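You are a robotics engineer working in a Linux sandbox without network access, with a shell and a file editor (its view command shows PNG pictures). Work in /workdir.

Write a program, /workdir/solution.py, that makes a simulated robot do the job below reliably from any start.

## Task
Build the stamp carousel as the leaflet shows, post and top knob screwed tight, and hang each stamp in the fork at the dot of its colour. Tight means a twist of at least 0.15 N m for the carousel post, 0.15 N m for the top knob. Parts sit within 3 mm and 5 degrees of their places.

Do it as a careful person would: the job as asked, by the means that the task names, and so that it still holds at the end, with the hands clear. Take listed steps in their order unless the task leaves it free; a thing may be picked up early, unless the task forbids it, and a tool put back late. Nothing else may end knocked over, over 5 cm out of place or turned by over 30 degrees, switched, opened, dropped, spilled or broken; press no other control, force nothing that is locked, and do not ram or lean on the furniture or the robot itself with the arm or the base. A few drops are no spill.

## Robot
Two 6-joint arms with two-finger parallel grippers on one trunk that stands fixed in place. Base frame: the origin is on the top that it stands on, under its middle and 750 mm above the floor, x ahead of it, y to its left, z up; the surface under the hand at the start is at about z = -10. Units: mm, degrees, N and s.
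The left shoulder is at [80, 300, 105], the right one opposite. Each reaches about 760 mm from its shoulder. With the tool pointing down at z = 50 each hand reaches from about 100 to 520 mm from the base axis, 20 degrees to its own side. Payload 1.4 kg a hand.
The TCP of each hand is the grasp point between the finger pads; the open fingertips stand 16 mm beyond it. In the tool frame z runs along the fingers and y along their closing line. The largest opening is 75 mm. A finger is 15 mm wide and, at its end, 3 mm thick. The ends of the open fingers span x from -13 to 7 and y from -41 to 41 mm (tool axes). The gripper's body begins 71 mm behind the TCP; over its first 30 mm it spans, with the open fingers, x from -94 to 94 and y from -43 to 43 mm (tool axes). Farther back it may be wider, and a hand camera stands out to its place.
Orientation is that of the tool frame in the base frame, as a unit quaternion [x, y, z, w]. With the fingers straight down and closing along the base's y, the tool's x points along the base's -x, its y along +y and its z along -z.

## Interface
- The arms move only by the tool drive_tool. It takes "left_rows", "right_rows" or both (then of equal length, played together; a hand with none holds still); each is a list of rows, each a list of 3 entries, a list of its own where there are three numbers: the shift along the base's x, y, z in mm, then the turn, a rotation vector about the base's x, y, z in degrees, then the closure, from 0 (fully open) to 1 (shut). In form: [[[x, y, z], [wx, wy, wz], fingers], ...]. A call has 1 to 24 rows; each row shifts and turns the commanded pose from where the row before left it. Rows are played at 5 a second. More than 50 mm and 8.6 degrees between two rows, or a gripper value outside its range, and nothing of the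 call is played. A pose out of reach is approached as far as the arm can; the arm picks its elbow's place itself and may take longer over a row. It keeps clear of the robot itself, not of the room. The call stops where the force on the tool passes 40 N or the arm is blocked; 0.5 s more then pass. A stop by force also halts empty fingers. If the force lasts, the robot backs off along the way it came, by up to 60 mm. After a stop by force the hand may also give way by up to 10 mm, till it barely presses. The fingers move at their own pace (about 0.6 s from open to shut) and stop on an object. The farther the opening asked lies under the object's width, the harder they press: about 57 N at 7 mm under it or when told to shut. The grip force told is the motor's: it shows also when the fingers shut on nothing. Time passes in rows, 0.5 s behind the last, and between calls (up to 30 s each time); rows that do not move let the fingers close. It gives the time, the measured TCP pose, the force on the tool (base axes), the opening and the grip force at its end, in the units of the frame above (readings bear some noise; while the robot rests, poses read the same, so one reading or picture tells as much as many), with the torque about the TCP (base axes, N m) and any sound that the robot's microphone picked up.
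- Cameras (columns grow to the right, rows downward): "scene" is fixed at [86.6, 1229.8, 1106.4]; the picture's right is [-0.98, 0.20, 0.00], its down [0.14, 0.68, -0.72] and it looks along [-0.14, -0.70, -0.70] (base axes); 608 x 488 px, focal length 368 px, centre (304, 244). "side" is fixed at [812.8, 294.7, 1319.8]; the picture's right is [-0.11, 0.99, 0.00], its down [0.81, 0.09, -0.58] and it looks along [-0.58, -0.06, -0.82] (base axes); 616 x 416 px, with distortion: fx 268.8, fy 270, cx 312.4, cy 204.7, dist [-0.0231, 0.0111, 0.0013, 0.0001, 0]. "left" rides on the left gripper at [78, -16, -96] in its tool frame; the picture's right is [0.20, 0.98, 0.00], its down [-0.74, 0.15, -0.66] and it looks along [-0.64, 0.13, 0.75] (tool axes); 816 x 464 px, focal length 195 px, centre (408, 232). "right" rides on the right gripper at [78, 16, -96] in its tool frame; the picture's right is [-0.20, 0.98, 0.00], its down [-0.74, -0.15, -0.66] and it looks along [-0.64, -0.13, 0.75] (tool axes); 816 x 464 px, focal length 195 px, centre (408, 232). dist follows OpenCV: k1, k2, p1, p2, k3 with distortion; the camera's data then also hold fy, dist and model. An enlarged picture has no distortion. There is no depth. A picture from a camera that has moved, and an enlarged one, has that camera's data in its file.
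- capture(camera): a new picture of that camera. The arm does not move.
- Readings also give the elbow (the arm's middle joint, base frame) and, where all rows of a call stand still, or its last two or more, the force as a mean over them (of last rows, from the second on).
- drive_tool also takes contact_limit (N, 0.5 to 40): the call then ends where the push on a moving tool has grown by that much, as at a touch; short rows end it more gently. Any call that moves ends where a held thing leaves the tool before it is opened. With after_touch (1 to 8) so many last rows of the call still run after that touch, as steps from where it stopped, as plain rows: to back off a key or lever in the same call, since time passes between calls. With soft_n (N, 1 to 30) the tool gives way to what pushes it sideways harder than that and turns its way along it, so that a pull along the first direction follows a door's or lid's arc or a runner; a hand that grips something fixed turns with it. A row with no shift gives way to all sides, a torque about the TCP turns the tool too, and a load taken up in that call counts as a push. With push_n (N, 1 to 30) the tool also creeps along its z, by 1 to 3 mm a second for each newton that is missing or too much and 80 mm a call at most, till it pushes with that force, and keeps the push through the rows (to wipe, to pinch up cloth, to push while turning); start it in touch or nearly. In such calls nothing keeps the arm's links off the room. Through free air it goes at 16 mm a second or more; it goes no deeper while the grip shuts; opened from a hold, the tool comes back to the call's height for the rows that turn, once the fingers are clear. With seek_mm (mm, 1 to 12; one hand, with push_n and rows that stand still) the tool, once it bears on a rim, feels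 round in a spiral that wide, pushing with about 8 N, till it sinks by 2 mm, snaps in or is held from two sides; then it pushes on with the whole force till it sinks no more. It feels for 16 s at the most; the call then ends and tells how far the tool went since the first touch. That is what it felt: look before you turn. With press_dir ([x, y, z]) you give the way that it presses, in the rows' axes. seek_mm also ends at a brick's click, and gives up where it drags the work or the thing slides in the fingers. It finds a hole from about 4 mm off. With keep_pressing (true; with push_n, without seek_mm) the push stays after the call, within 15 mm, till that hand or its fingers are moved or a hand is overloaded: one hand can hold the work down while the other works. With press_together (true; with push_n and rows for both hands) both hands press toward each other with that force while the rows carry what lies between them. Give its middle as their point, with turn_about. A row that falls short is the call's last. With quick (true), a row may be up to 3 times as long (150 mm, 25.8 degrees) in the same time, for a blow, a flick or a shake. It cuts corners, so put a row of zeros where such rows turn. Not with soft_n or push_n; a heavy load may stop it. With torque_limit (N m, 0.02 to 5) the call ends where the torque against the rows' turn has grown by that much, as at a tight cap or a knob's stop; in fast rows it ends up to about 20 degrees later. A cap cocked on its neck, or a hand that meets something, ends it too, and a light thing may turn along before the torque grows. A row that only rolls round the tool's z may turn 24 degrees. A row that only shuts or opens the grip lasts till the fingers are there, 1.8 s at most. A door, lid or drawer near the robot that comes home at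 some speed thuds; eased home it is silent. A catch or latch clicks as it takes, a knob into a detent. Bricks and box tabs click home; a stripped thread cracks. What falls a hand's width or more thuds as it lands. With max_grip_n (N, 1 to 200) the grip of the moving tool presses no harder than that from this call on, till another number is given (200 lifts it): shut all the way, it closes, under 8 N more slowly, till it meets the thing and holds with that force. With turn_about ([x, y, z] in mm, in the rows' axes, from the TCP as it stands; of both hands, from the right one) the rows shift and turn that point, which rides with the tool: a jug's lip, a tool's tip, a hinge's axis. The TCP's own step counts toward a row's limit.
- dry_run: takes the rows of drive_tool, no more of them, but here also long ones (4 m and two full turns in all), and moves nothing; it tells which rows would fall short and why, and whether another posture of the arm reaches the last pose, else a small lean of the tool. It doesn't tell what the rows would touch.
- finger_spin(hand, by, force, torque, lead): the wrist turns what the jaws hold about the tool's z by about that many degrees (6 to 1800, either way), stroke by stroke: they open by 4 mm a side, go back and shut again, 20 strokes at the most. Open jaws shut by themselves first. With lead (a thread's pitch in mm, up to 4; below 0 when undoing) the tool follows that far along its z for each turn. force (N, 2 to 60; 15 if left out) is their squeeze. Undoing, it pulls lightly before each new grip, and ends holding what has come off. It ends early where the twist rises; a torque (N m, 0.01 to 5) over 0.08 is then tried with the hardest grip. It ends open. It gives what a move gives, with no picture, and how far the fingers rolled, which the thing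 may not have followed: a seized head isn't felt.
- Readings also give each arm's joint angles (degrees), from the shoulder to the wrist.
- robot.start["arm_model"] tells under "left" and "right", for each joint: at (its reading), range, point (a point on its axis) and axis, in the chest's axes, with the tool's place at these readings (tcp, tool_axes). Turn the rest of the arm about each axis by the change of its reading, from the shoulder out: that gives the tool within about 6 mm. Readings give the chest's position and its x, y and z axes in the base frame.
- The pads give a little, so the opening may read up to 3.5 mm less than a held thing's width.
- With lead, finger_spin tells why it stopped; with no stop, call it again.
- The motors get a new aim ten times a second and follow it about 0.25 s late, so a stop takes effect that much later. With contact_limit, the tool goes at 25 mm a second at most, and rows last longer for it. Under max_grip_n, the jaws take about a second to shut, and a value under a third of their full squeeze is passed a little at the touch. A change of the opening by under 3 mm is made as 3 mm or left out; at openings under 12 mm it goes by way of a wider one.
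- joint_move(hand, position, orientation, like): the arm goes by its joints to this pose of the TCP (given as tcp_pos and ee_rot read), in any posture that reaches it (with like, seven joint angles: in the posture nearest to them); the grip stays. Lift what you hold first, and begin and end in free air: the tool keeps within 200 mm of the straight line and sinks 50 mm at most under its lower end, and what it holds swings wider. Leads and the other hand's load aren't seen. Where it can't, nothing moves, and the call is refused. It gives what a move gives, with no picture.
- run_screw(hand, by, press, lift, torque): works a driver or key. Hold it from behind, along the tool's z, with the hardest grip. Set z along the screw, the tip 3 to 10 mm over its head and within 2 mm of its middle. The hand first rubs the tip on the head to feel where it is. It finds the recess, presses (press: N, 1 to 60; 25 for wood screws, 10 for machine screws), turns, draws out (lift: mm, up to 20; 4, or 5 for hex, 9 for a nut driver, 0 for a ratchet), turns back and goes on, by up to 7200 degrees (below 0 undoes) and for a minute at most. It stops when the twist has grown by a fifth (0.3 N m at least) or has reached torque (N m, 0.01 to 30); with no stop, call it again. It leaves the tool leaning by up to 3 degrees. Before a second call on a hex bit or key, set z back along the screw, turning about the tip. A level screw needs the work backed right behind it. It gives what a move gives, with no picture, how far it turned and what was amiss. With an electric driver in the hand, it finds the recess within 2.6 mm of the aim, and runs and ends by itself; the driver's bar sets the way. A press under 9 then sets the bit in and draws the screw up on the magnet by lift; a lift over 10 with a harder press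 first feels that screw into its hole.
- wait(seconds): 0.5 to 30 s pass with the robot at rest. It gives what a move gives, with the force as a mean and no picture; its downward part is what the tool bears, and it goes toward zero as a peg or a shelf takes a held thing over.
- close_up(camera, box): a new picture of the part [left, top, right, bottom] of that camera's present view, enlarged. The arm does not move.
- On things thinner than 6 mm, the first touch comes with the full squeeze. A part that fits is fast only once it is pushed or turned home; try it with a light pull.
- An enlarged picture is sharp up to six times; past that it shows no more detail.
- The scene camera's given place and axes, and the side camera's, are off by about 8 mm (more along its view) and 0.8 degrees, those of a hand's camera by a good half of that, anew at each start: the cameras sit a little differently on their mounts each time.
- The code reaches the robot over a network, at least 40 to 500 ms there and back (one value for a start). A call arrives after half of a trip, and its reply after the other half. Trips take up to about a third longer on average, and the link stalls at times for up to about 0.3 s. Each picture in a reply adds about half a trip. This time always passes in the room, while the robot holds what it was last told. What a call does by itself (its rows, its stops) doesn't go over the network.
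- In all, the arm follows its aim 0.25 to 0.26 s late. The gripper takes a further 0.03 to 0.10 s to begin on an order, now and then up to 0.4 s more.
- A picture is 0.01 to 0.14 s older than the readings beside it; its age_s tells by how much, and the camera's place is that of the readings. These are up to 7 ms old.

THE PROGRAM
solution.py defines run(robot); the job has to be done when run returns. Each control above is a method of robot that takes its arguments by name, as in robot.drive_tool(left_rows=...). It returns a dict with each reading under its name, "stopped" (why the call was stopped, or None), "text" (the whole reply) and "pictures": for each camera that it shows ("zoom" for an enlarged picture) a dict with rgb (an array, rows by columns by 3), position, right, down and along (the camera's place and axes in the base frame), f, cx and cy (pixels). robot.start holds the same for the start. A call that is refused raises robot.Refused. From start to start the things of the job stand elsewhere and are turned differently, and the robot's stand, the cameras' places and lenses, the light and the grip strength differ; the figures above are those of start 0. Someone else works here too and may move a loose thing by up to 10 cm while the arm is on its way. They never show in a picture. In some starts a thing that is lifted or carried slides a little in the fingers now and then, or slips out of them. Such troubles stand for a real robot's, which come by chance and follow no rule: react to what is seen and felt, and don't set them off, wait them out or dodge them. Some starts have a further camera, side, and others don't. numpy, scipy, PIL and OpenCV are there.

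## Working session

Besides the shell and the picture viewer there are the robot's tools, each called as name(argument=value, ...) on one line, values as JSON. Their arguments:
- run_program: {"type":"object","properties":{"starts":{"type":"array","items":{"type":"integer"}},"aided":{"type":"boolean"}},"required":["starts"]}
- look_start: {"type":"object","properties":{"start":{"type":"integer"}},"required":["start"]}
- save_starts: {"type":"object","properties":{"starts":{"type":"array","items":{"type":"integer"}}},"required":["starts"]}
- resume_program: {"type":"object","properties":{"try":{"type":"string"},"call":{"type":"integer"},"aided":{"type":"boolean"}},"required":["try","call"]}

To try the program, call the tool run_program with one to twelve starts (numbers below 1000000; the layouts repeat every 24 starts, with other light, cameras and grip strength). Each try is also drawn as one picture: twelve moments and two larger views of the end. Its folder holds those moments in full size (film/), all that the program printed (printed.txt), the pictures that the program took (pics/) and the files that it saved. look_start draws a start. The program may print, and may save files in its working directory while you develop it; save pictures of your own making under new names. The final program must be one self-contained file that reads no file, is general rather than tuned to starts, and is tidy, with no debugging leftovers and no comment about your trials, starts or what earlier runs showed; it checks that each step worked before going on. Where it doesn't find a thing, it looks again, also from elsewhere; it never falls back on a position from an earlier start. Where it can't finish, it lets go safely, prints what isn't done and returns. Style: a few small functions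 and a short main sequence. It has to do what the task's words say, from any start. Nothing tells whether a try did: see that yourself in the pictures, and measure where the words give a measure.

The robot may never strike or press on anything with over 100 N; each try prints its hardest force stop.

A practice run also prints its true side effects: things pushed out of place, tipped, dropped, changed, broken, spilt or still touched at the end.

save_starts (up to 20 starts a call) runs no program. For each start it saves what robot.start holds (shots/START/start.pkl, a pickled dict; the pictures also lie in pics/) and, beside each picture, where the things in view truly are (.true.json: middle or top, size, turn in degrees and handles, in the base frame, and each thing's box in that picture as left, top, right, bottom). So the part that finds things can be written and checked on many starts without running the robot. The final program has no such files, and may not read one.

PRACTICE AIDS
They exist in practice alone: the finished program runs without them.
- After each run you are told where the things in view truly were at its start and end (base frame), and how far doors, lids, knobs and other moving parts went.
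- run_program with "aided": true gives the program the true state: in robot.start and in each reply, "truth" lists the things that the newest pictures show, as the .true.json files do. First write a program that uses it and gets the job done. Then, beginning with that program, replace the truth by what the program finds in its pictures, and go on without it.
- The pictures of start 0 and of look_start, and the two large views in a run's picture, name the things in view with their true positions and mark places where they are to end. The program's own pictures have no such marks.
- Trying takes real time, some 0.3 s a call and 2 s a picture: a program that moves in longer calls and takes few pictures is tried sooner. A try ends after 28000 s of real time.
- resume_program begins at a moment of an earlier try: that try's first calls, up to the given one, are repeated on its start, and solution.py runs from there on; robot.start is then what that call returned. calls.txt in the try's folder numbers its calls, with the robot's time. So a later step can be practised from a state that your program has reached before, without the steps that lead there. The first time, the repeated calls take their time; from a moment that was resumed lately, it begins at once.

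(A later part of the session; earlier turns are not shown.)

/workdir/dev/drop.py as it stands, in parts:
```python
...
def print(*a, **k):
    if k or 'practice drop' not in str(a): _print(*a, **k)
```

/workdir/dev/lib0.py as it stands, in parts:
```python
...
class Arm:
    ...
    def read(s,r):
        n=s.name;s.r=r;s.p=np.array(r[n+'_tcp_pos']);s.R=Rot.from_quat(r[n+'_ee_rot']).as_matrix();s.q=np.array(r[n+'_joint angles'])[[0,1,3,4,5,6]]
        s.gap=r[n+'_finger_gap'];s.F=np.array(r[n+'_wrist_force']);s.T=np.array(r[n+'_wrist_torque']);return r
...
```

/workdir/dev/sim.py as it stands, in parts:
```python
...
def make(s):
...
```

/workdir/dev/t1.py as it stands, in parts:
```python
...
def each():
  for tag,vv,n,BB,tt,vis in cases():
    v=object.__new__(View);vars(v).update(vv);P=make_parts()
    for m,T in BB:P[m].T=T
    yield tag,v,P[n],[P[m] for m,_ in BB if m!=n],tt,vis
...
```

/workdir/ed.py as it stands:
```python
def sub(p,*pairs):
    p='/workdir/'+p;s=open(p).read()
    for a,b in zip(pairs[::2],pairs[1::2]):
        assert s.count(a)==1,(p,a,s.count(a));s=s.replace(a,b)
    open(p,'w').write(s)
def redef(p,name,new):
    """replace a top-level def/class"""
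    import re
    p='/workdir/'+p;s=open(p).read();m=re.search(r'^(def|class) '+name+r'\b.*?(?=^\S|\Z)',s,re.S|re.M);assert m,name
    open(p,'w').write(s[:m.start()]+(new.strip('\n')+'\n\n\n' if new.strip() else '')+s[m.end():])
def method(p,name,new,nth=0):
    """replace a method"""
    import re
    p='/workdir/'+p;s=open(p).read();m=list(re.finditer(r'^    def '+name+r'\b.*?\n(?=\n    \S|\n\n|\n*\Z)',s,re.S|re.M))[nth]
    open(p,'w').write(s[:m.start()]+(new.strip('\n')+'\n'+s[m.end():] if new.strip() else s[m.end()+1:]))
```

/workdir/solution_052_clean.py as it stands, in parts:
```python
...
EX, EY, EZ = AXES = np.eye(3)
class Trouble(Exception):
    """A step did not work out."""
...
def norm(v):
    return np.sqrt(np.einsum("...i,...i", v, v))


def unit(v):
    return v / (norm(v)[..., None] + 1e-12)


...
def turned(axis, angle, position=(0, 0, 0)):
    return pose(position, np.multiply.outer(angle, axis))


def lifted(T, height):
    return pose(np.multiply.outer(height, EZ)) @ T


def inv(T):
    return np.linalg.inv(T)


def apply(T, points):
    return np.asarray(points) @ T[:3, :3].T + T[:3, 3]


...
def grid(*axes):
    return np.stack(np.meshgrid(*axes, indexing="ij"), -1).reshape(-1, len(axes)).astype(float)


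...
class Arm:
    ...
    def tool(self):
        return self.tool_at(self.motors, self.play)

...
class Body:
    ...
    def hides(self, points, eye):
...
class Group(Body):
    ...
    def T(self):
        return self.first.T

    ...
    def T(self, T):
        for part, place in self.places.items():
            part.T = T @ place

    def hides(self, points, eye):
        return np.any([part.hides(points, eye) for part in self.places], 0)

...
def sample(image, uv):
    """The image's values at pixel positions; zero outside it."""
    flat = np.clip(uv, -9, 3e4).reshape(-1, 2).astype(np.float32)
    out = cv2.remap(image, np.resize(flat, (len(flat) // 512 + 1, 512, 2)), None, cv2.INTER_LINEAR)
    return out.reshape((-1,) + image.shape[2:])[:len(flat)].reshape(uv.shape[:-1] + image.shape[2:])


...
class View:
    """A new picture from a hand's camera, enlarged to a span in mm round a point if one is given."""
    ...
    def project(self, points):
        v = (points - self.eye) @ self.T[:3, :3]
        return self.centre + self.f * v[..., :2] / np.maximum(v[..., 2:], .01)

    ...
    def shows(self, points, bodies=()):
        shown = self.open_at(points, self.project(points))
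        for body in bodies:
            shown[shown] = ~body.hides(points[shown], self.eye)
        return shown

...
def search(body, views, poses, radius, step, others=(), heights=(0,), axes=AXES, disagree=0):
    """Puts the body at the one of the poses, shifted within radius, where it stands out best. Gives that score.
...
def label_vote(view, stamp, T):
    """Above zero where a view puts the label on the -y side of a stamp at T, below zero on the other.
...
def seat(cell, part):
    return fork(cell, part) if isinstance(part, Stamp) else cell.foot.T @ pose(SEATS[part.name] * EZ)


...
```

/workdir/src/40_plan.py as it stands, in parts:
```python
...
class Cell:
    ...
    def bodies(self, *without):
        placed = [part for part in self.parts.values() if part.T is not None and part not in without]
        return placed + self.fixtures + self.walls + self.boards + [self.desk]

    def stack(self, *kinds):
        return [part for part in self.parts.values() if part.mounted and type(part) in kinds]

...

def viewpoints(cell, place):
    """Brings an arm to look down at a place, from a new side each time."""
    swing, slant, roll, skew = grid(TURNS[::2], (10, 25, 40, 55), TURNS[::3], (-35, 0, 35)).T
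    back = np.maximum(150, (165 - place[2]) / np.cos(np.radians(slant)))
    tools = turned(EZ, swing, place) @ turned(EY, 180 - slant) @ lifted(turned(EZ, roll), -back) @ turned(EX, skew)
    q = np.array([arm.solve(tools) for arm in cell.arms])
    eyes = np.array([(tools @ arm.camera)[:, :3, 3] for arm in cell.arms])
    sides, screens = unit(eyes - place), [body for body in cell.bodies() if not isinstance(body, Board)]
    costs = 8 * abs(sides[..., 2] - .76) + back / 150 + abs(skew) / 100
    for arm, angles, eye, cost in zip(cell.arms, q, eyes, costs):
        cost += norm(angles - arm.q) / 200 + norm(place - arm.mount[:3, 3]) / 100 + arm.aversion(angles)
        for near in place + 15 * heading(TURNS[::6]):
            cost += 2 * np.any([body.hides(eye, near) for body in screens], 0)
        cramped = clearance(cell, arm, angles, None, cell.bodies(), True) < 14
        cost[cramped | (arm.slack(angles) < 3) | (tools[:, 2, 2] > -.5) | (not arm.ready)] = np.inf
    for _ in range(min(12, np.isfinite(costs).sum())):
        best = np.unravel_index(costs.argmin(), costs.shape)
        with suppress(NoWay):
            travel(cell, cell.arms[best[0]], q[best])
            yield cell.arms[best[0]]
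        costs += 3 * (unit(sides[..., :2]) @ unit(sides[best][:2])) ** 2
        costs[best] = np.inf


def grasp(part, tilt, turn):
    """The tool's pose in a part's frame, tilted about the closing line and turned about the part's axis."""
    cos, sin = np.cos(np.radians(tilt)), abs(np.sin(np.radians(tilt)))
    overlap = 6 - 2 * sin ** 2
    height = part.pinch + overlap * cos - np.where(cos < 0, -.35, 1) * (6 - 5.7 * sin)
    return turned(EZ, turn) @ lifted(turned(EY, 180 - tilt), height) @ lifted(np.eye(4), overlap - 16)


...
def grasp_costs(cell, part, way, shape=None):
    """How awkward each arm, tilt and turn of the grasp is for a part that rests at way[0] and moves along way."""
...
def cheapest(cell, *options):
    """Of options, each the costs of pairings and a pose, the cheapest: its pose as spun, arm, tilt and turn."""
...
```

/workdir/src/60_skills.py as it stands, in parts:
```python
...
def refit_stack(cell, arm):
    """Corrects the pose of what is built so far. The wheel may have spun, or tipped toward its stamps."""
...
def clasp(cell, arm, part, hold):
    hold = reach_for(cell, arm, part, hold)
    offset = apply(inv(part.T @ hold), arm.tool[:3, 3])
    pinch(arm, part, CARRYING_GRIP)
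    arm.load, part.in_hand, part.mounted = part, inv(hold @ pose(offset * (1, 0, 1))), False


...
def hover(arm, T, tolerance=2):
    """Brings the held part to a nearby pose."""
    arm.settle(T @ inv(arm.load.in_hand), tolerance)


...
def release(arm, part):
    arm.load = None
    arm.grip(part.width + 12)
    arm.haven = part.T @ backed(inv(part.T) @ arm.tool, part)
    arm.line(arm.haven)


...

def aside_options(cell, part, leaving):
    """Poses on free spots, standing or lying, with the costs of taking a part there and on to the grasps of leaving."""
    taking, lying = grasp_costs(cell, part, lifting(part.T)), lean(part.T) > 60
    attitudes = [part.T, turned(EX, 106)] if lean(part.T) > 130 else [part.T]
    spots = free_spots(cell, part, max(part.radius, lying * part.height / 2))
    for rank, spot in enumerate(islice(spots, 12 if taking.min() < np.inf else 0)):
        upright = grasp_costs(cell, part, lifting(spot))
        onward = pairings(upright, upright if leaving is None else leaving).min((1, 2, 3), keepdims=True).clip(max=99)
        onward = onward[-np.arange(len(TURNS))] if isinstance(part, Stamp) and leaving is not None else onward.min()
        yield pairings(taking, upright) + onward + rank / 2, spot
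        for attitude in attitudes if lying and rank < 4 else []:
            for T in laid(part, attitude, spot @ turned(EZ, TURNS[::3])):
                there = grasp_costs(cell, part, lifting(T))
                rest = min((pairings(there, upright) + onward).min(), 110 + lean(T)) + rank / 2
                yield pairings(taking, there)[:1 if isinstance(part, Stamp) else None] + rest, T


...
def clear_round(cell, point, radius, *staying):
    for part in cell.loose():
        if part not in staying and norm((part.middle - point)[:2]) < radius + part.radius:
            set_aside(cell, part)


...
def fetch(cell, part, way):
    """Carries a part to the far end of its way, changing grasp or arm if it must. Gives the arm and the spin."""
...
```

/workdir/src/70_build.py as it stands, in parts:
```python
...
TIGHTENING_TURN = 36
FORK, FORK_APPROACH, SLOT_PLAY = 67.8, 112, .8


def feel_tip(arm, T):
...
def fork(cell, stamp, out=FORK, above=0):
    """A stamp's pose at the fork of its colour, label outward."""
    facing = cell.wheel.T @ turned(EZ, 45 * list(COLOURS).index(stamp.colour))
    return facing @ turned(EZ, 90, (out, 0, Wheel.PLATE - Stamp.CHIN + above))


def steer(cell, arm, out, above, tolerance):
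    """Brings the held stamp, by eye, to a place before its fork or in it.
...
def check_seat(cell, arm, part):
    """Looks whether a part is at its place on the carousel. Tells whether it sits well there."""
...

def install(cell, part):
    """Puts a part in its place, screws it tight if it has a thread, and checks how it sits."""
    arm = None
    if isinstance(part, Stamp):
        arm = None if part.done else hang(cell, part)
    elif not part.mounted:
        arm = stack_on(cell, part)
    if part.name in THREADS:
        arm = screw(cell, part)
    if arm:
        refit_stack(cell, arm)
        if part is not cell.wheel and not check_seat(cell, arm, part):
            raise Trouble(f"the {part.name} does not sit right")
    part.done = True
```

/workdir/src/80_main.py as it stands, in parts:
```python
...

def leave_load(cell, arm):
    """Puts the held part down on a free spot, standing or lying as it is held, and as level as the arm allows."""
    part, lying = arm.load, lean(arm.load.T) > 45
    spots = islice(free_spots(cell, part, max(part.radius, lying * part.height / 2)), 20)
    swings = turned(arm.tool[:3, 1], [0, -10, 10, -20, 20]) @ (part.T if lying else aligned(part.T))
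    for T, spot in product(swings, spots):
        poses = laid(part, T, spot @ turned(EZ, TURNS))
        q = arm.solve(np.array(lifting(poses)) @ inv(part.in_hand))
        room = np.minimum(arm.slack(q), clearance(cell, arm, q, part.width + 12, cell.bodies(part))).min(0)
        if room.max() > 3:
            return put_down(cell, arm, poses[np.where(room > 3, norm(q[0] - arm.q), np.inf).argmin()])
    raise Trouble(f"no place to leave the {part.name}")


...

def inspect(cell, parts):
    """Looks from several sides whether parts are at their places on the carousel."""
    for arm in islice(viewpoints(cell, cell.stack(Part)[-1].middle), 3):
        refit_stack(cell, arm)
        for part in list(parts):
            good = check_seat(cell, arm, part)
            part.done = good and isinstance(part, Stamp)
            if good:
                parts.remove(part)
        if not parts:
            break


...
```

```bash
cd /workdir; cat > /tmp/e.py <<'EOF'
from ed import *
sub('src/40_plan.py','''def viewpoints(cell, place):
    """Brings an arm to look down at a place, from a new side each time."""''','''def viewpoints(cell, place, front=0 * EX):
    """Brings an arm to look down at a place, from a new side each time; from its front rather, if it has one."""''',
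'''    costs = 8 * abs(sides[..., 2] - .76) + back / 150 + abs(skew) / 100''','''    costs = 8 * abs(sides[..., 2] - .76) - 20 * (sides @ front).clip(max=.62) + back / 150 + abs(skew) / 100''')
EOF
PYTHONPATH=/workdir python3 /tmp/e.py; cd dev; cat > t3.py <<'EOF'
from sim import *
label=grid((-16,0,16),[-11],(4,10,18))
for s in map(int,sys.argv[1:]):
    cell=make(s)
    for n,p in cell.parts.items():p.T=seat(cell,p);p.mounted=True
    o=[];t0=time.time()
    for p in cell.stack(Stamp):
        at=apply(p.T,(0,-10,10));r=[]
        for arm in islice(viewpoints(cell,at-20*p.T[:3,1],-p.T[:3,1]),2):
            eye=(arm.tool@arm.camera)[:3,3];e=unit(apply(inv(p.T),eye)-10*EZ);hid=np.any([b.hides(apply(p.T,label),eye) for b in cell.bodies()],0).mean()
            r.append(f'{arm.name[0]}{-100*e[1]:.0f}'+(f'H{hid:.1f}' if hid else ''))
        o.append('/'.join(r))
    print(s,cell.foot.T[:2,3].round(),' '.join(o),round(time.time()-t0),flush=True)
EOF
export OMP_NUM_THREADS=1 OPENBLAS_NUM_THREADS=1; (python3 t3.py 0 1 2 3 4 5 6 7 8 & python3 t3.py 9 11 13 16 19 20 21 22 47; wait)
```

```text
Traceback (most recent call last):
  File "/workdir/dev/t3.py", line 5, in <module>
    for n,p in cell.parts.items():p.T=seat(cell,p);p.mounted=True
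                                      ~~~~^^^^^^^^
  File "/workdir/src/70_build.py", line 143, in seat
    return fork(cell, part) if isinstance(part, Stamp) else cell.foot.T @ pose(SEATS[part.name] * EZ)
                                                                               ~~~~~^^^^^^^^^^^
KeyError: 'foot'
Traceback (most recent call last):
  File "/workdir/dev/t3.py", line 5, in <module>
    for n,p in cell.parts.items():p.T=seat(cell,p);p.mounted=True
                                      ~~~~^^^^^^^^
  File "/workdir/src/70_build.py", line 143, in seat
    return fork(cell, part) if isinstance(part, Stamp) else cell.foot.T @ pose(SEATS[part.name] * EZ)
                                                                               ~~~~~^^^^^^^^^^^
KeyError: 'foot'
```

```bash
cd /workdir/dev; sed -i 's/for n,p in cell.parts.items():p.T=seat/for n,p in list(cell.parts.items())[1:]:p.T=seat/' t3.py; export OMP_NUM_THREADS=1 OPENBLAS_NUM_THREADS=1; (python3 t3.py 0 1 2 3 4 5 6 7 8 & python3 t3.py 9 11 13 16 19 20 21 22 47; wait)
```

```text
0 [300. 230.] l67/l65 l73/l66 l47/l48 l37H0.2/l34H0.2 l58/l59 l78/l68 l77/l75 l66/l69 1
9 [393. 160.] l67/l73 l66/l62 l34/l36H0.1 l25H0.7/l20H0.6 l55/l51 l65/l66 l69/l70 l72/l70 1
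11 [369. 111.] l69/l68 l68/l65 l70/l67 l68/l75 l72/l60 l29H0.2/l23H0.7 l29H0.2/l25H0.7 l64/l76 1
1 [ 357. -140.] r68/r71 r73/r66 r60/r48 l51/l52 l71/l77 l71/r68 r70/r67 r72/r68 1
2 [ 408. -111.] l71/l71 l70/l70 r73/r66 r70/r68 r70/r74 r73/r67 r48/r38 l62/l65 1
13 [400. 151.] l71/l74 l63/l76 l32H0.1/l22H0.7 l24H0.4/l14H0.7 l59/l46 l69/l67 l68/l66 l71/l72 1
3 [395. 155.] l64/l57 l69/l65 l72/l69 l70/l67 l68/l75 l72/l60 l29H0.2/l23H0.7 l36H0.2/l28H0.2 1
16 [378. 122.] l75/l67 l69/l57 l27H0.3/l23H0.7 l31H0.1/l25H0.7 l66/l59 l70/l78 l72/l70 l70/l69 1
4 [ 323. -141.] r72/r67 r71/r65 r55/r43 l70/l70 l71/l67 l71/r71 r71/r67 r71/r68 1
19 [ 255. -125.] l69/l70 r75/r66 r66/r67 r74/r78 r72/r65 r57/r55 l74/l69 l71/l71 1
5 [ 332. -119.] r70/r68 r66/r59 r47/l49 l78/l63 l70/l69 l72/r67 r73/r68 r72/r70 1
20 [304. 177.] l76/l66 l66/l72 l77/l65 l54/l54 l44/l32H0.4 l39H0.2/l30H0.2 l61/l60 l79/l70 1
6 [381. -17.] l66/l65 l70/l70 l72/l70 r70/l68 r72/r69 r70/r78 r68/r64 r37/l38 1
21 [383. 155.] l75/l71 l64/l53 l30H0.6/l24H0.7 l39H0.2/l38 l61/l61 l71/l66 l71/l67 l68/l73 1
7 [370. 164.] l69/l65 l71/l63 l70/l69 l72/l68 l72/l72 l46/l53 l25H0.7/l24H0.7 l43/l42 1
22 [425. 148.] l71/l68 l71/l68 l70/l74 l62/l74 l31H0.1/l22H0.7 l26H0.4/l14H0.7 l62/l45 l68/l65 1
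8 [319. 211.] l77/l62 l67/l67 l66/l62 l55/l48 l31H0.4/l25H0.7 l49/l52 l76/l66 l70/l71 1
47 [324. -96.] r70/r68 r66/r79 r48/l51 l77/l63 l70/l69 l72/l65 r70/r70 r72/r70 1
```

```bash
cd /workdir; cat > /tmp/e.py <<'EOF'
from ed import *
sub('src/40_plan.py','''TURNS[::3], (-35, 0, 35)).T''','''TURNS[::3], (-70, -35, 0, 35, 70)).T''',
'''- 20 * (sides @ front).clip(max=.62) + back / 150 + abs(skew) / 100''','''- 50 * (sides @ front).clip(max=.62) + back / 150 + (skew / 45) ** 4''')
EOF
PYTHONPATH=/workdir python3 /tmp/e.py; cd dev; export OMP_NUM_THREADS=1 OPENBLAS_NUM_THREADS=1; (python3 t3.py 0 1 2 3 4 5 6 7 8 & python3 t3.py 9 11 13 16 19 20 21 22 47; wait)
```

```text
9 [393. 160.] l73/l73 l66/l80 l61/l52 l47/l44 l77/l55 l75/l68 l70/l69 l72/l70 2
0 [300. 230.] l79/l67 l73/l66 l66/l65 l58/l52 l58/l59 l78/l74 l77/l75 l69/l66 2
11 [369. 111.] l69/l68 l68/l73 l70/l73 l69/l75 l72/l60 l51/l46 l55/l51 l76/l64 2
1 [ 357. -140.] r68/r71 r73/r67 r60/r60 l71/l54 l70/l68 l71/r70 r70/r67 r72/r68 2
13 [400. 151.] l71/l74 l76/l63 l57/l53 l50/l43 l59/l79 l67/l77 l71/l69 l71/l72 2
2 [ 408. -111.] l71/l71 l70/l70 r73/r77 r70/r68 r70/r72 r74/r67 r48/r53 l65/l62 2
16 [378. 122.] l75/l69 l70/l57 l27H0.3/l23H0.7 l58/l52 l66/l70 l70/l74 l72/l70 l70/l69 2
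3 [395. 155.] l64/l80 l69/l78 l72/l69 l70/l73 l69/l75 l72/l60 l53/l51 l55/l36H0.2 2
19 [ 255. -125.] l69/l70 r75/r66 r67/r66 r74/r78 r72/r65 r57/r55 l74/l69 l71/l71 2
4 [ 323. -141.] r72/r76 r70/r66 r72/r55 l70/l70 l71/l70 l71/r71 r71/r78 r71/r68 2
20 [304. 177.] l76/l66 l80/l72 l77/l65 l76/l54 l44/l52 l61/l53 l60/l61 l78/l70 2
5 [ 332. -119.] r70/r68 r66/r70 l62/r47 l77/l74 l70/l69 l72/l69 r70/r69 r72/r70 2
21 [383. 155.] l75/l71 l64/l75 l52/l42 l63/l54 l61/l61 l71/l71 l71/l72 l73/l68 2
6 [381. -17.] l78/l65 l70/l70 l72/l70 r70/l68 r72/r69 r70/r78 r68/r77 l64/r37 2
22 [425. 148.] l71/l68 l71/l68 l70/l74 l74/l62 l54/l53 l53/l41 l62/l79 l68/l77 2
7 [370. 164.] l69/l65 l71/l72 l69/l70 l72/l68 l72/l72 l70/l52 l50/l35H0.1 l71/l64 2
47 [324. -96.] r70/r68 r66/r79 l62/r48 l77/l73 l70/l69 l72/l68 r70/r70 r72/r70 2
8 [319. 211.] l77/l72 l72/l72 l66/l62 l55/l48 l46/l45 l76/l62 l68/l76 l70/l71 4
```

```bash
cd /workdir; cat > /tmp/e.py <<'EOF'
from ed import *
sub('src/40_plan.py','''TURNS[::3], (-70, -35, 0, 35, 70)).T''','''TURNS[::3], (-70, -52, -35, 0, 35, 52, 70)).T''')
redef('src/70_build.py','hang','''
def unhang(cell, stamp):
    """Draws a stamp out of its fork and puts it down."""
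    way = [stamp.T, fork(cell, stamp, FORK_APPROACH, 10) @ inv(fork(cell, stamp)) @ stamp.T]
    _, arm, tilt, turn = cheapest(cell, (grasp_costs(cell, stamp, way)[None], stamp.T))
    clasp(cell, arm, stamp, grasp(stamp, tilt, turn))
    arm.haven = way[1] @ inv(stamp.in_hand)
    hover(arm, lifted(stamp.T, 8), 3)
    hover(arm, way[1], 4)
    leave_load(cell, arm)


def hang(cell, stamp):
    """Slides a stamp into its fork; one that hangs there badly is first taken out."""
    way = [fork(cell, stamp), fork(cell, stamp, FORK_APPROACH, 10)]
    clear_round(cell, way[1][:3, 3], stamp.radius + 8, stamp)
    if stamp.mounted:
        unhang(cell, stamp)
    arm, _ = fetch(cell, stamp, way)
    steer(cell, arm, 102, 10, 2.5)
    steer(cell, arm, FORK + 2, 8, 4)
    steer(cell, arm, FORK, .5, 1.5)
    stamp.T, stamp.mounted = fork(cell, stamp), True
    release(arm, stamp)
    return arm
''')
sub('src/70_build.py','''def install(cell, part):''','''def label_lines(view, wheel, T):
    """How clearly a view shows straight lines along the label of a stamp at T."""
    strip = apply(T, LABEL).reshape(17, -1, 3)
    shade, shown = np.log(sample(view.image, view.project(strip))[..., 2] + 12), view.shows(strip, [wheel])
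    steps = np.diff(shade)[:, :-3] * shown[:, 4:] * shown[:, :-4]
    return norm(steps.mean(0)) * (unit(apply(inv(T), view.eye))[1] < -.3)


def hangs_square(cell, stamp):
    """Looks under the wheel's rim at a stamp's label, to tell whether it is square to its fork."""
    angles, turns, suspected = np.arange(-60, 60.1, .5), [], 0
    for arm in islice(viewpoints(cell, apply(stamp.T, (0, -30, 10)), -stamp.T[:3, 1]), 4):
        with suppress(Trouble):
            refit_stack(cell, arm)
        place = fork(cell, stamp)
        view = View(arm, apply(place, LABEL.mean(0)), 70)
        lines = [label_lines(view, cell.wheel, T) for T in place @ turned(EZ, angles)]
        if max(lines) > .12:
            turns.append(angles[np.argmax(lines)])
            if len(turns) == 2 or abs(turns[0]) < 2:
                break
        elif label_vote(view, copy.copy(stamp), place) < -.2:
            suspected = 180
    turn = np.mean(turns) if turns else suspected
    stamp.T = fork(cell, stamp) @ turned(EZ, turn)
    return abs(turn) < 3.2


def install(cell, part):''','''            raise Trouble(f"the {part.name} does not sit right")
''','''            raise Trouble(f"the {part.name} does not sit right")
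        if isinstance(part, Stamp) and not hangs_square(cell, part):
            raise Trouble(f"the {part.name} hangs askew")
''','''FORK, FORK_APPROACH, SLOT_PLAY = 67.8, 112, .8
''','''FORK, FORK_APPROACH, SLOT_PLAY = 67.8, 112, .8
LABEL = grid(np.linspace(-16, 16, 17), [-10.3], np.arange(0, 20, .4))
''')
redef('src/80_main.py','inspect','''
def inspect(cell, parts):
    """Looks from several sides whether parts are at their places on the carousel."""
    doubtful = parts
    for arm in islice(viewpoints(cell, cell.stack(Part)[-1].middle), 3):
        refit_stack(cell, arm)
        doubtful = [part for part in doubtful if not check_seat(cell, arm, part)]
        if not doubtful:
            break
    for part in parts:
        part.done = part not in doubtful and isinstance(part, Stamp) and hangs_square(cell, part)
''')
import re
s=open('src/80_main.py').read();m=re.search(r'^def leave_load.*?(?=^\S)',s[s.index('def leave_load'):],re.S|re.M)
ll=re.search(r'^def leave_load\b.*?(?=^def )',s,re.S|re.M)[0]
redef('src/80_main.py','leave_load','')
sub('src/60_skills.py','def aside_options(',ll+'def aside_options(')
EOF
PYTHONPATH=/workdir python3 /tmp/e.py; cd dev; python3 t3.py 16 7 20; cat > t4.py <<'EOF'
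from t1 import *
A=[]
for tag,v,s,O,tt,vis in each():
    w=[o for o in O if o.name=='wheel'][0];t0=time.time()
    an=np.arange(-60,60.1,.5);sc=np.array([label_lines(v,w,T) for T in s.T@turned(EZ,an)]);t=an[sc.argmax()]
    e=unit(apply(inv(s.T),v.eye)-10*EZ);lv=label_vote(v,copy.copy(s),s.T@turned(EZ,t))
    A.append((t-tt,sc.max(),lv,e[1]))
    if abs(t-tt)>1.6 or sc.max()<.15 and e[1]<-.4:print(tag,s.name,t,tt,round(vis,2),sc.max().round(2),e,round(lv,2),round(time.time()-t0,1))
A=np.array(A);m=A[:,1]>.12;print(len(A),m.sum(),A[m,0].std(),np.percentile(A[A[:,3]<-.42,1:],[0,10,50,90],axis=0))
EOF
python3 t4.py
```

```text
16 [378. 122.] l75/l69 l70/l67 l39/l32H0.4 l58/l52 l72/l66 l70/l78 l72/l70 l70/l69 2
7 [370. 164.] l69/l65 l71/l72 l69/l70 l72/l68 l72/l72 l70/l58 l50/l38H0.2 l71/l64 2
20 [304. 177.] l76/l66 l80/l72 l77/l65 l65/l63 l58/l52 l61/l45 l74/l70 l78/l70 2
048332:116 yellow stamp -8.5 0.0 0.89 0.08 [-0.76 -0.2   0.62] -0.0 0.3
048343:144 blue stamp -0.5 4.0 0.89 0.1 [-0.55 -0.32  0.77] -0.0 0.9
048344:124 blue stamp 10.5 1.0 0.67 0.07 [ 0.43 -0.26  0.87] -0.0 0.9
048344:129 blue stamp -8.0 1.0 0.78 0.06 [-0.71 -0.22  0.67] -0.0 0.5
048347:184 red stamp -9.0 -1.0 0.89 0.06 [-0.77 -0.19  0.6 ] -0.0 0.6
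051342:287 red stamp -60.0 2.0 0.67 0.0 [ 0.05 -0.31  0.95] 0.21 0.7
051343:241 yellow stamp -49.5 1.0 0.89 0.09 [-0.88 -0.04  0.47] -0.0 0.2
051343:308 green stamp 4.0 -1.0 0.67 0.13 [ 0.32 -0.29  0.9 ] -0.0 0.8
051343:319 green stamp 1.5 -1.0 0.67 0.1 [ 0.32 -0.3   0.9 ] -0.0 0.7
051343:327 green stamp 4.0 -1.0 0.67 0.13 [ 0.32 -0.29  0.9 ] -0.0 0.7
051343:348 green stamp 3.0 -1.0 0.67 0.15 [ 0.33 -0.29  0.9 ] -0.0 0.7
051345:284 green stamp -29.5 1.0 0.78 0.09 [-0.8  -0.14  0.59] -0.0 0.9
051347:199 yellow stamp -60.0 -1.0 1.0 0.1 [-0.86 -0.22  0.46] -0.0 0.1
051347:254 green stamp -54.0 1.0 1.0 0.06 [-0.86 -0.13  0.49] -0.0 0.9
051347:274 yellow stamp -11.5 -1.0 0.67 0.04 [-0.43 -0.23  0.87] -0.0 0.9
051347:327 green stamp 16.0 0.0 0.78 0.04 [ 0.44 -0.22  0.87] -0.0 0.7
051348:258 red stamp -52.0 0.0 1.0 0.05 [-0.85 -0.13  0.51] -0.0 0.9
051348:264 red stamp -30.0 1.0 0.67 0.08 [-0.79 -0.17  0.59] -0.0 0.8
051350:277 green stamp -60.0 0.0 0.67 0.0 [-0.04 -0.3   0.95] -0.0 0.7
051351:293 green stamp -3.5 1.0 0.67 0.05 [-0.1  -0.31  0.95] -0.0 0.8
051362:351 red stamp -6.0 -1.0 1.0 0.08 [-0.8  -0.23  0.56] -0.0 0.7
051362:360 red stamp -8.0 -1.0 0.89 0.09 [-0.76 -0.21  0.62] -0.0 0.8
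051362:373 orange stamp -5.0 0.0 0.78 0.1 [-0.36 -0.28  0.89] -0.0 0.8
051362:391 yellow stamp -60.0 -2.0 0.67 0.0 [ 0.08 -0.3   0.95] 0.16 0.9
051364:185 yellow stamp 0.0 2.0 1.0 0.23 [-0.67 -0.31  0.67] -0.0 0.6
051364:301 red stamp -9.0 1.0 0.67 0.08 [-0.36 -0.26  0.89] -0.0 0.8
159 134 0.9079746812720841 [[ 0.34  0.   -0.87]
 [ 0.41 -0.   -0.68]
 [ 0.49  1.03 -0.51]
 [ 0.77  1.34 -0.44]]
```

```bash
cd /workdir; diff -rq src src_bak52; cmp solution.py solution_052_clean.py && echo "solution.py = 052 clean"; sed -i 's/if max(lines) > .12:/if max(lines) > .25:/' src/70_build.py; sed -n '/^def unhang/,$p' src/70_build.py; cat dev/rec.py
```

```text
Files src/40_plan.py and src_bak52/40_plan.py differ
Files src/60_skills.py and src_bak52/60_skills.py differ
Files src/70_build.py and src_bak52/70_build.py differ
Files src/80_main.py and src_bak52/80_main.py differ
solution.py = 052 clean
def unhang(cell, stamp):
    """Draws a stamp out of its fork and puts it down."""
    way = [stamp.T, fork(cell, stamp, FORK_APPROACH, 10) @ inv(fork(cell, stamp)) @ stamp.T]
    _, arm, tilt, turn = cheapest(cell, (grasp_costs(cell, stamp, way)[None], stamp.T))
    clasp(cell, arm, stamp, grasp(stamp, tilt, turn))
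    arm.haven = way[1] @ inv(stamp.in_hand)
    hover(arm, lifted(stamp.T, 8), 3)
    hover(arm, way[1], 4)
    leave_load(cell, arm)


def hang(cell, stamp):
    """Slides a stamp into its fork; one that hangs there badly is first taken out."""
    way = [fork(cell, stamp), fork(cell, stamp, FORK_APPROACH, 10)]
    clear_round(cell, way[1][:3, 3], stamp.radius + 8, stamp)
    if stamp.mounted:
        unhang(cell, stamp)
    arm, _ = fetch(cell, stamp, way)
    steer(cell, arm, 102, 10, 2.5)
    steer(cell, arm, FORK + 2, 8, 4)
    steer(cell, arm, FORK, .5, 1.5)
    stamp.T, stamp.mounted = fork(cell, stamp), True
    release(arm, stamp)
    return arm


def seat(cell, part):
    return fork(cell, part) if isinstance(part, Stamp) else cell.foot.T @ pose(SEATS[part.name] * EZ)


def check_seat(cell, arm, part):
    """Looks whether a part is at its place on the carousel. Tells whether it sits well there."""
    place, shown = seat(cell, part), copy.copy(getattr(part, "head", part))
    others = [body for body in cell.stack(Part, Stamp) if body is not part]
    poses = [place, fork(cell, part, FORK + 12)] if isinstance(part, Stamp) else [place]
    view = View(arm, apply(place, shown.core.mean(0)), np.ptp(shown.core) + 40)
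    share = track(shown, view, [(poses, 6)], (3, 3, .3, .3, .3, .1), others)
    good = norm((shown.T - place)[:3, 3]) < 2.2
    if share + search(shown, [view], [shown.T], 0, 1, others) < 1.05:
        part.lose()
    else:
        part.T, part.mounted = place if good else shown.T, True
    return part.mounted and good


def label_lines(view, wheel, T):
    """How clearly a view shows straight lines along the label of a stamp at T."""
    strip = apply(T, LABEL).reshape(17, -1, 3)
    shade, shown = np.log(sample(view.image, view.project(strip))[..., 2] + 12), view.shows(strip, [wheel])
    steps = np.diff(shade)[:, :-3] * shown[:, 4:] * shown[:, :-4]
    return norm(steps.mean(0)) * (unit(apply(inv(T), view.eye))[1] < -.3)


def hangs_square(cell, stamp):
    """Looks under the wheel's rim at a stamp's label, to tell whether it is square to its fork."""
    angles, turns, suspected = np.arange(-60, 60.1, .5), [], 0
    for arm in islice(viewpoints(cell, apply(stamp.T, (0, -30, 10)), -stamp.T[:3, 1]), 4):
        with suppress(Trouble):
            refit_stack(cell, arm)
        place = fork(cell, stamp)
        view = View(arm, apply(place, LABEL.mean(0)), 70)
        lines = [label_lines(view, cell.wheel, T) for T in place @ turned(EZ, angles)]
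        if max(lines) > .25:
            turns.append(angles[np.argmax(lines)])
            if len(turns) == 2 or abs(turns[0]) < 2:
                break
        elif label_vote(view, copy.copy(stamp), place) < -.2:
            suspected = 180
    turn = np.mean(turns) if turns else suspected
    stamp.T = fork(cell, stamp) @ turned(EZ, turn)
    return abs(turn) < 3.2


def install(cell, part):
    """Puts a part in its place, screws it tight if it has a thread, and checks how it sits."""
    arm = None
    if isinstance(part, Stamp):
        arm = None if part.done else hang(cell, part)
    elif not part.mounted:
        arm = stack_on(cell, part)
    if part.name in THREADS:
        arm = screw(cell, part)
    if arm:
        refit_stack(cell, arm)
        if part is not cell.wheel and not check_seat(cell, arm, part):
            raise Trouble(f"the {part.name} does not sit right")
        if isinstance(part, Stamp) and not hangs_square(cell, part):
            raise Trouble(f"the {part.name} hangs askew")
    part.done = True




# ================================================================ practice harness
import pickle as _pk, time as _time, traceback as _tb, os as _os
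np.set_printoptions(precision=2, suppress=True, linewidth=250)
cv2.setNumThreads(1)
def wrap(angle): return (angle + 180) % 360 - 180
def log(*a):
    with open('log.txt', 'a') as f: print(f'[{_R.n} {_R.clock:.0f}s cpu{_time.process_time():.0f}]', *a, file=f)
class Rec:
    def __init__(s, robot):
        s.robot, s.start, s.Refused, s.n, s.clock, s.truth = robot, robot.start, robot.Refused, 0, robot.start['clock'], {}
        s.keep('start', {}, s.start)
    def keep(s, name, kw, r):
        s.clock = r.get('clock', s.clock); s.last = r
        for t in r.get('truth') or []:
            if 'centre' in t and t['centre'][2] > -50: s.truth[t['name']] = t
        slim = dict(r); slim['pictures'] = {k: {a: b for a, b in p.items() if a != 'rgb'} for k, p in (r.get('pictures') or {}).items()}
        with open('rec.pkl', 'ab') as f: _pk.dump((s.n, name, kw, slim), f)
        extra = [l for l in r['text'].split('\n') if l and not l.startswith(('left_', 'right_', 'chest', 'head pan', 'clock', 'left joints allow', 'right joints allow'))]
        if extra and name not in ('capture', 'close_up', 'start'): log('TEXT', name, ' | '.join(extra)[:400])
    def __getattr__(s, name):
        def call(**kw):
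            s.n += 1
            r = getattr(s.robot, name)(**kw); s.keep(name, kw, r); return r
        return call
def harness(main):
    def run(robot):
        global _R
        _R = Rec(robot)
        try: main(_R)
        except Exception: log(_tb.format_exc()); print(_tb.format_exc()[-300:])
        log('END')
    return run
def draw(v, bodies=(), others=()):
    im = (255 * (v.image[:, :, ::-1] / 255) ** .75).astype(np.uint8).copy()
    im[cv2.morphologyEx(v.free, cv2.MORPH_GRADIENT, np.ones((2, 2), np.uint8)) > 0] = (255, 0, 255)
    for b in bodies:
        for u in v.project(v.edges(b, [*bodies, *others])[0]): cv2.circle(im, tuple((u * 16).astype(int)), 14, (0, 255, 0), -1, cv2.LINE_AA, 4)
    return im
```

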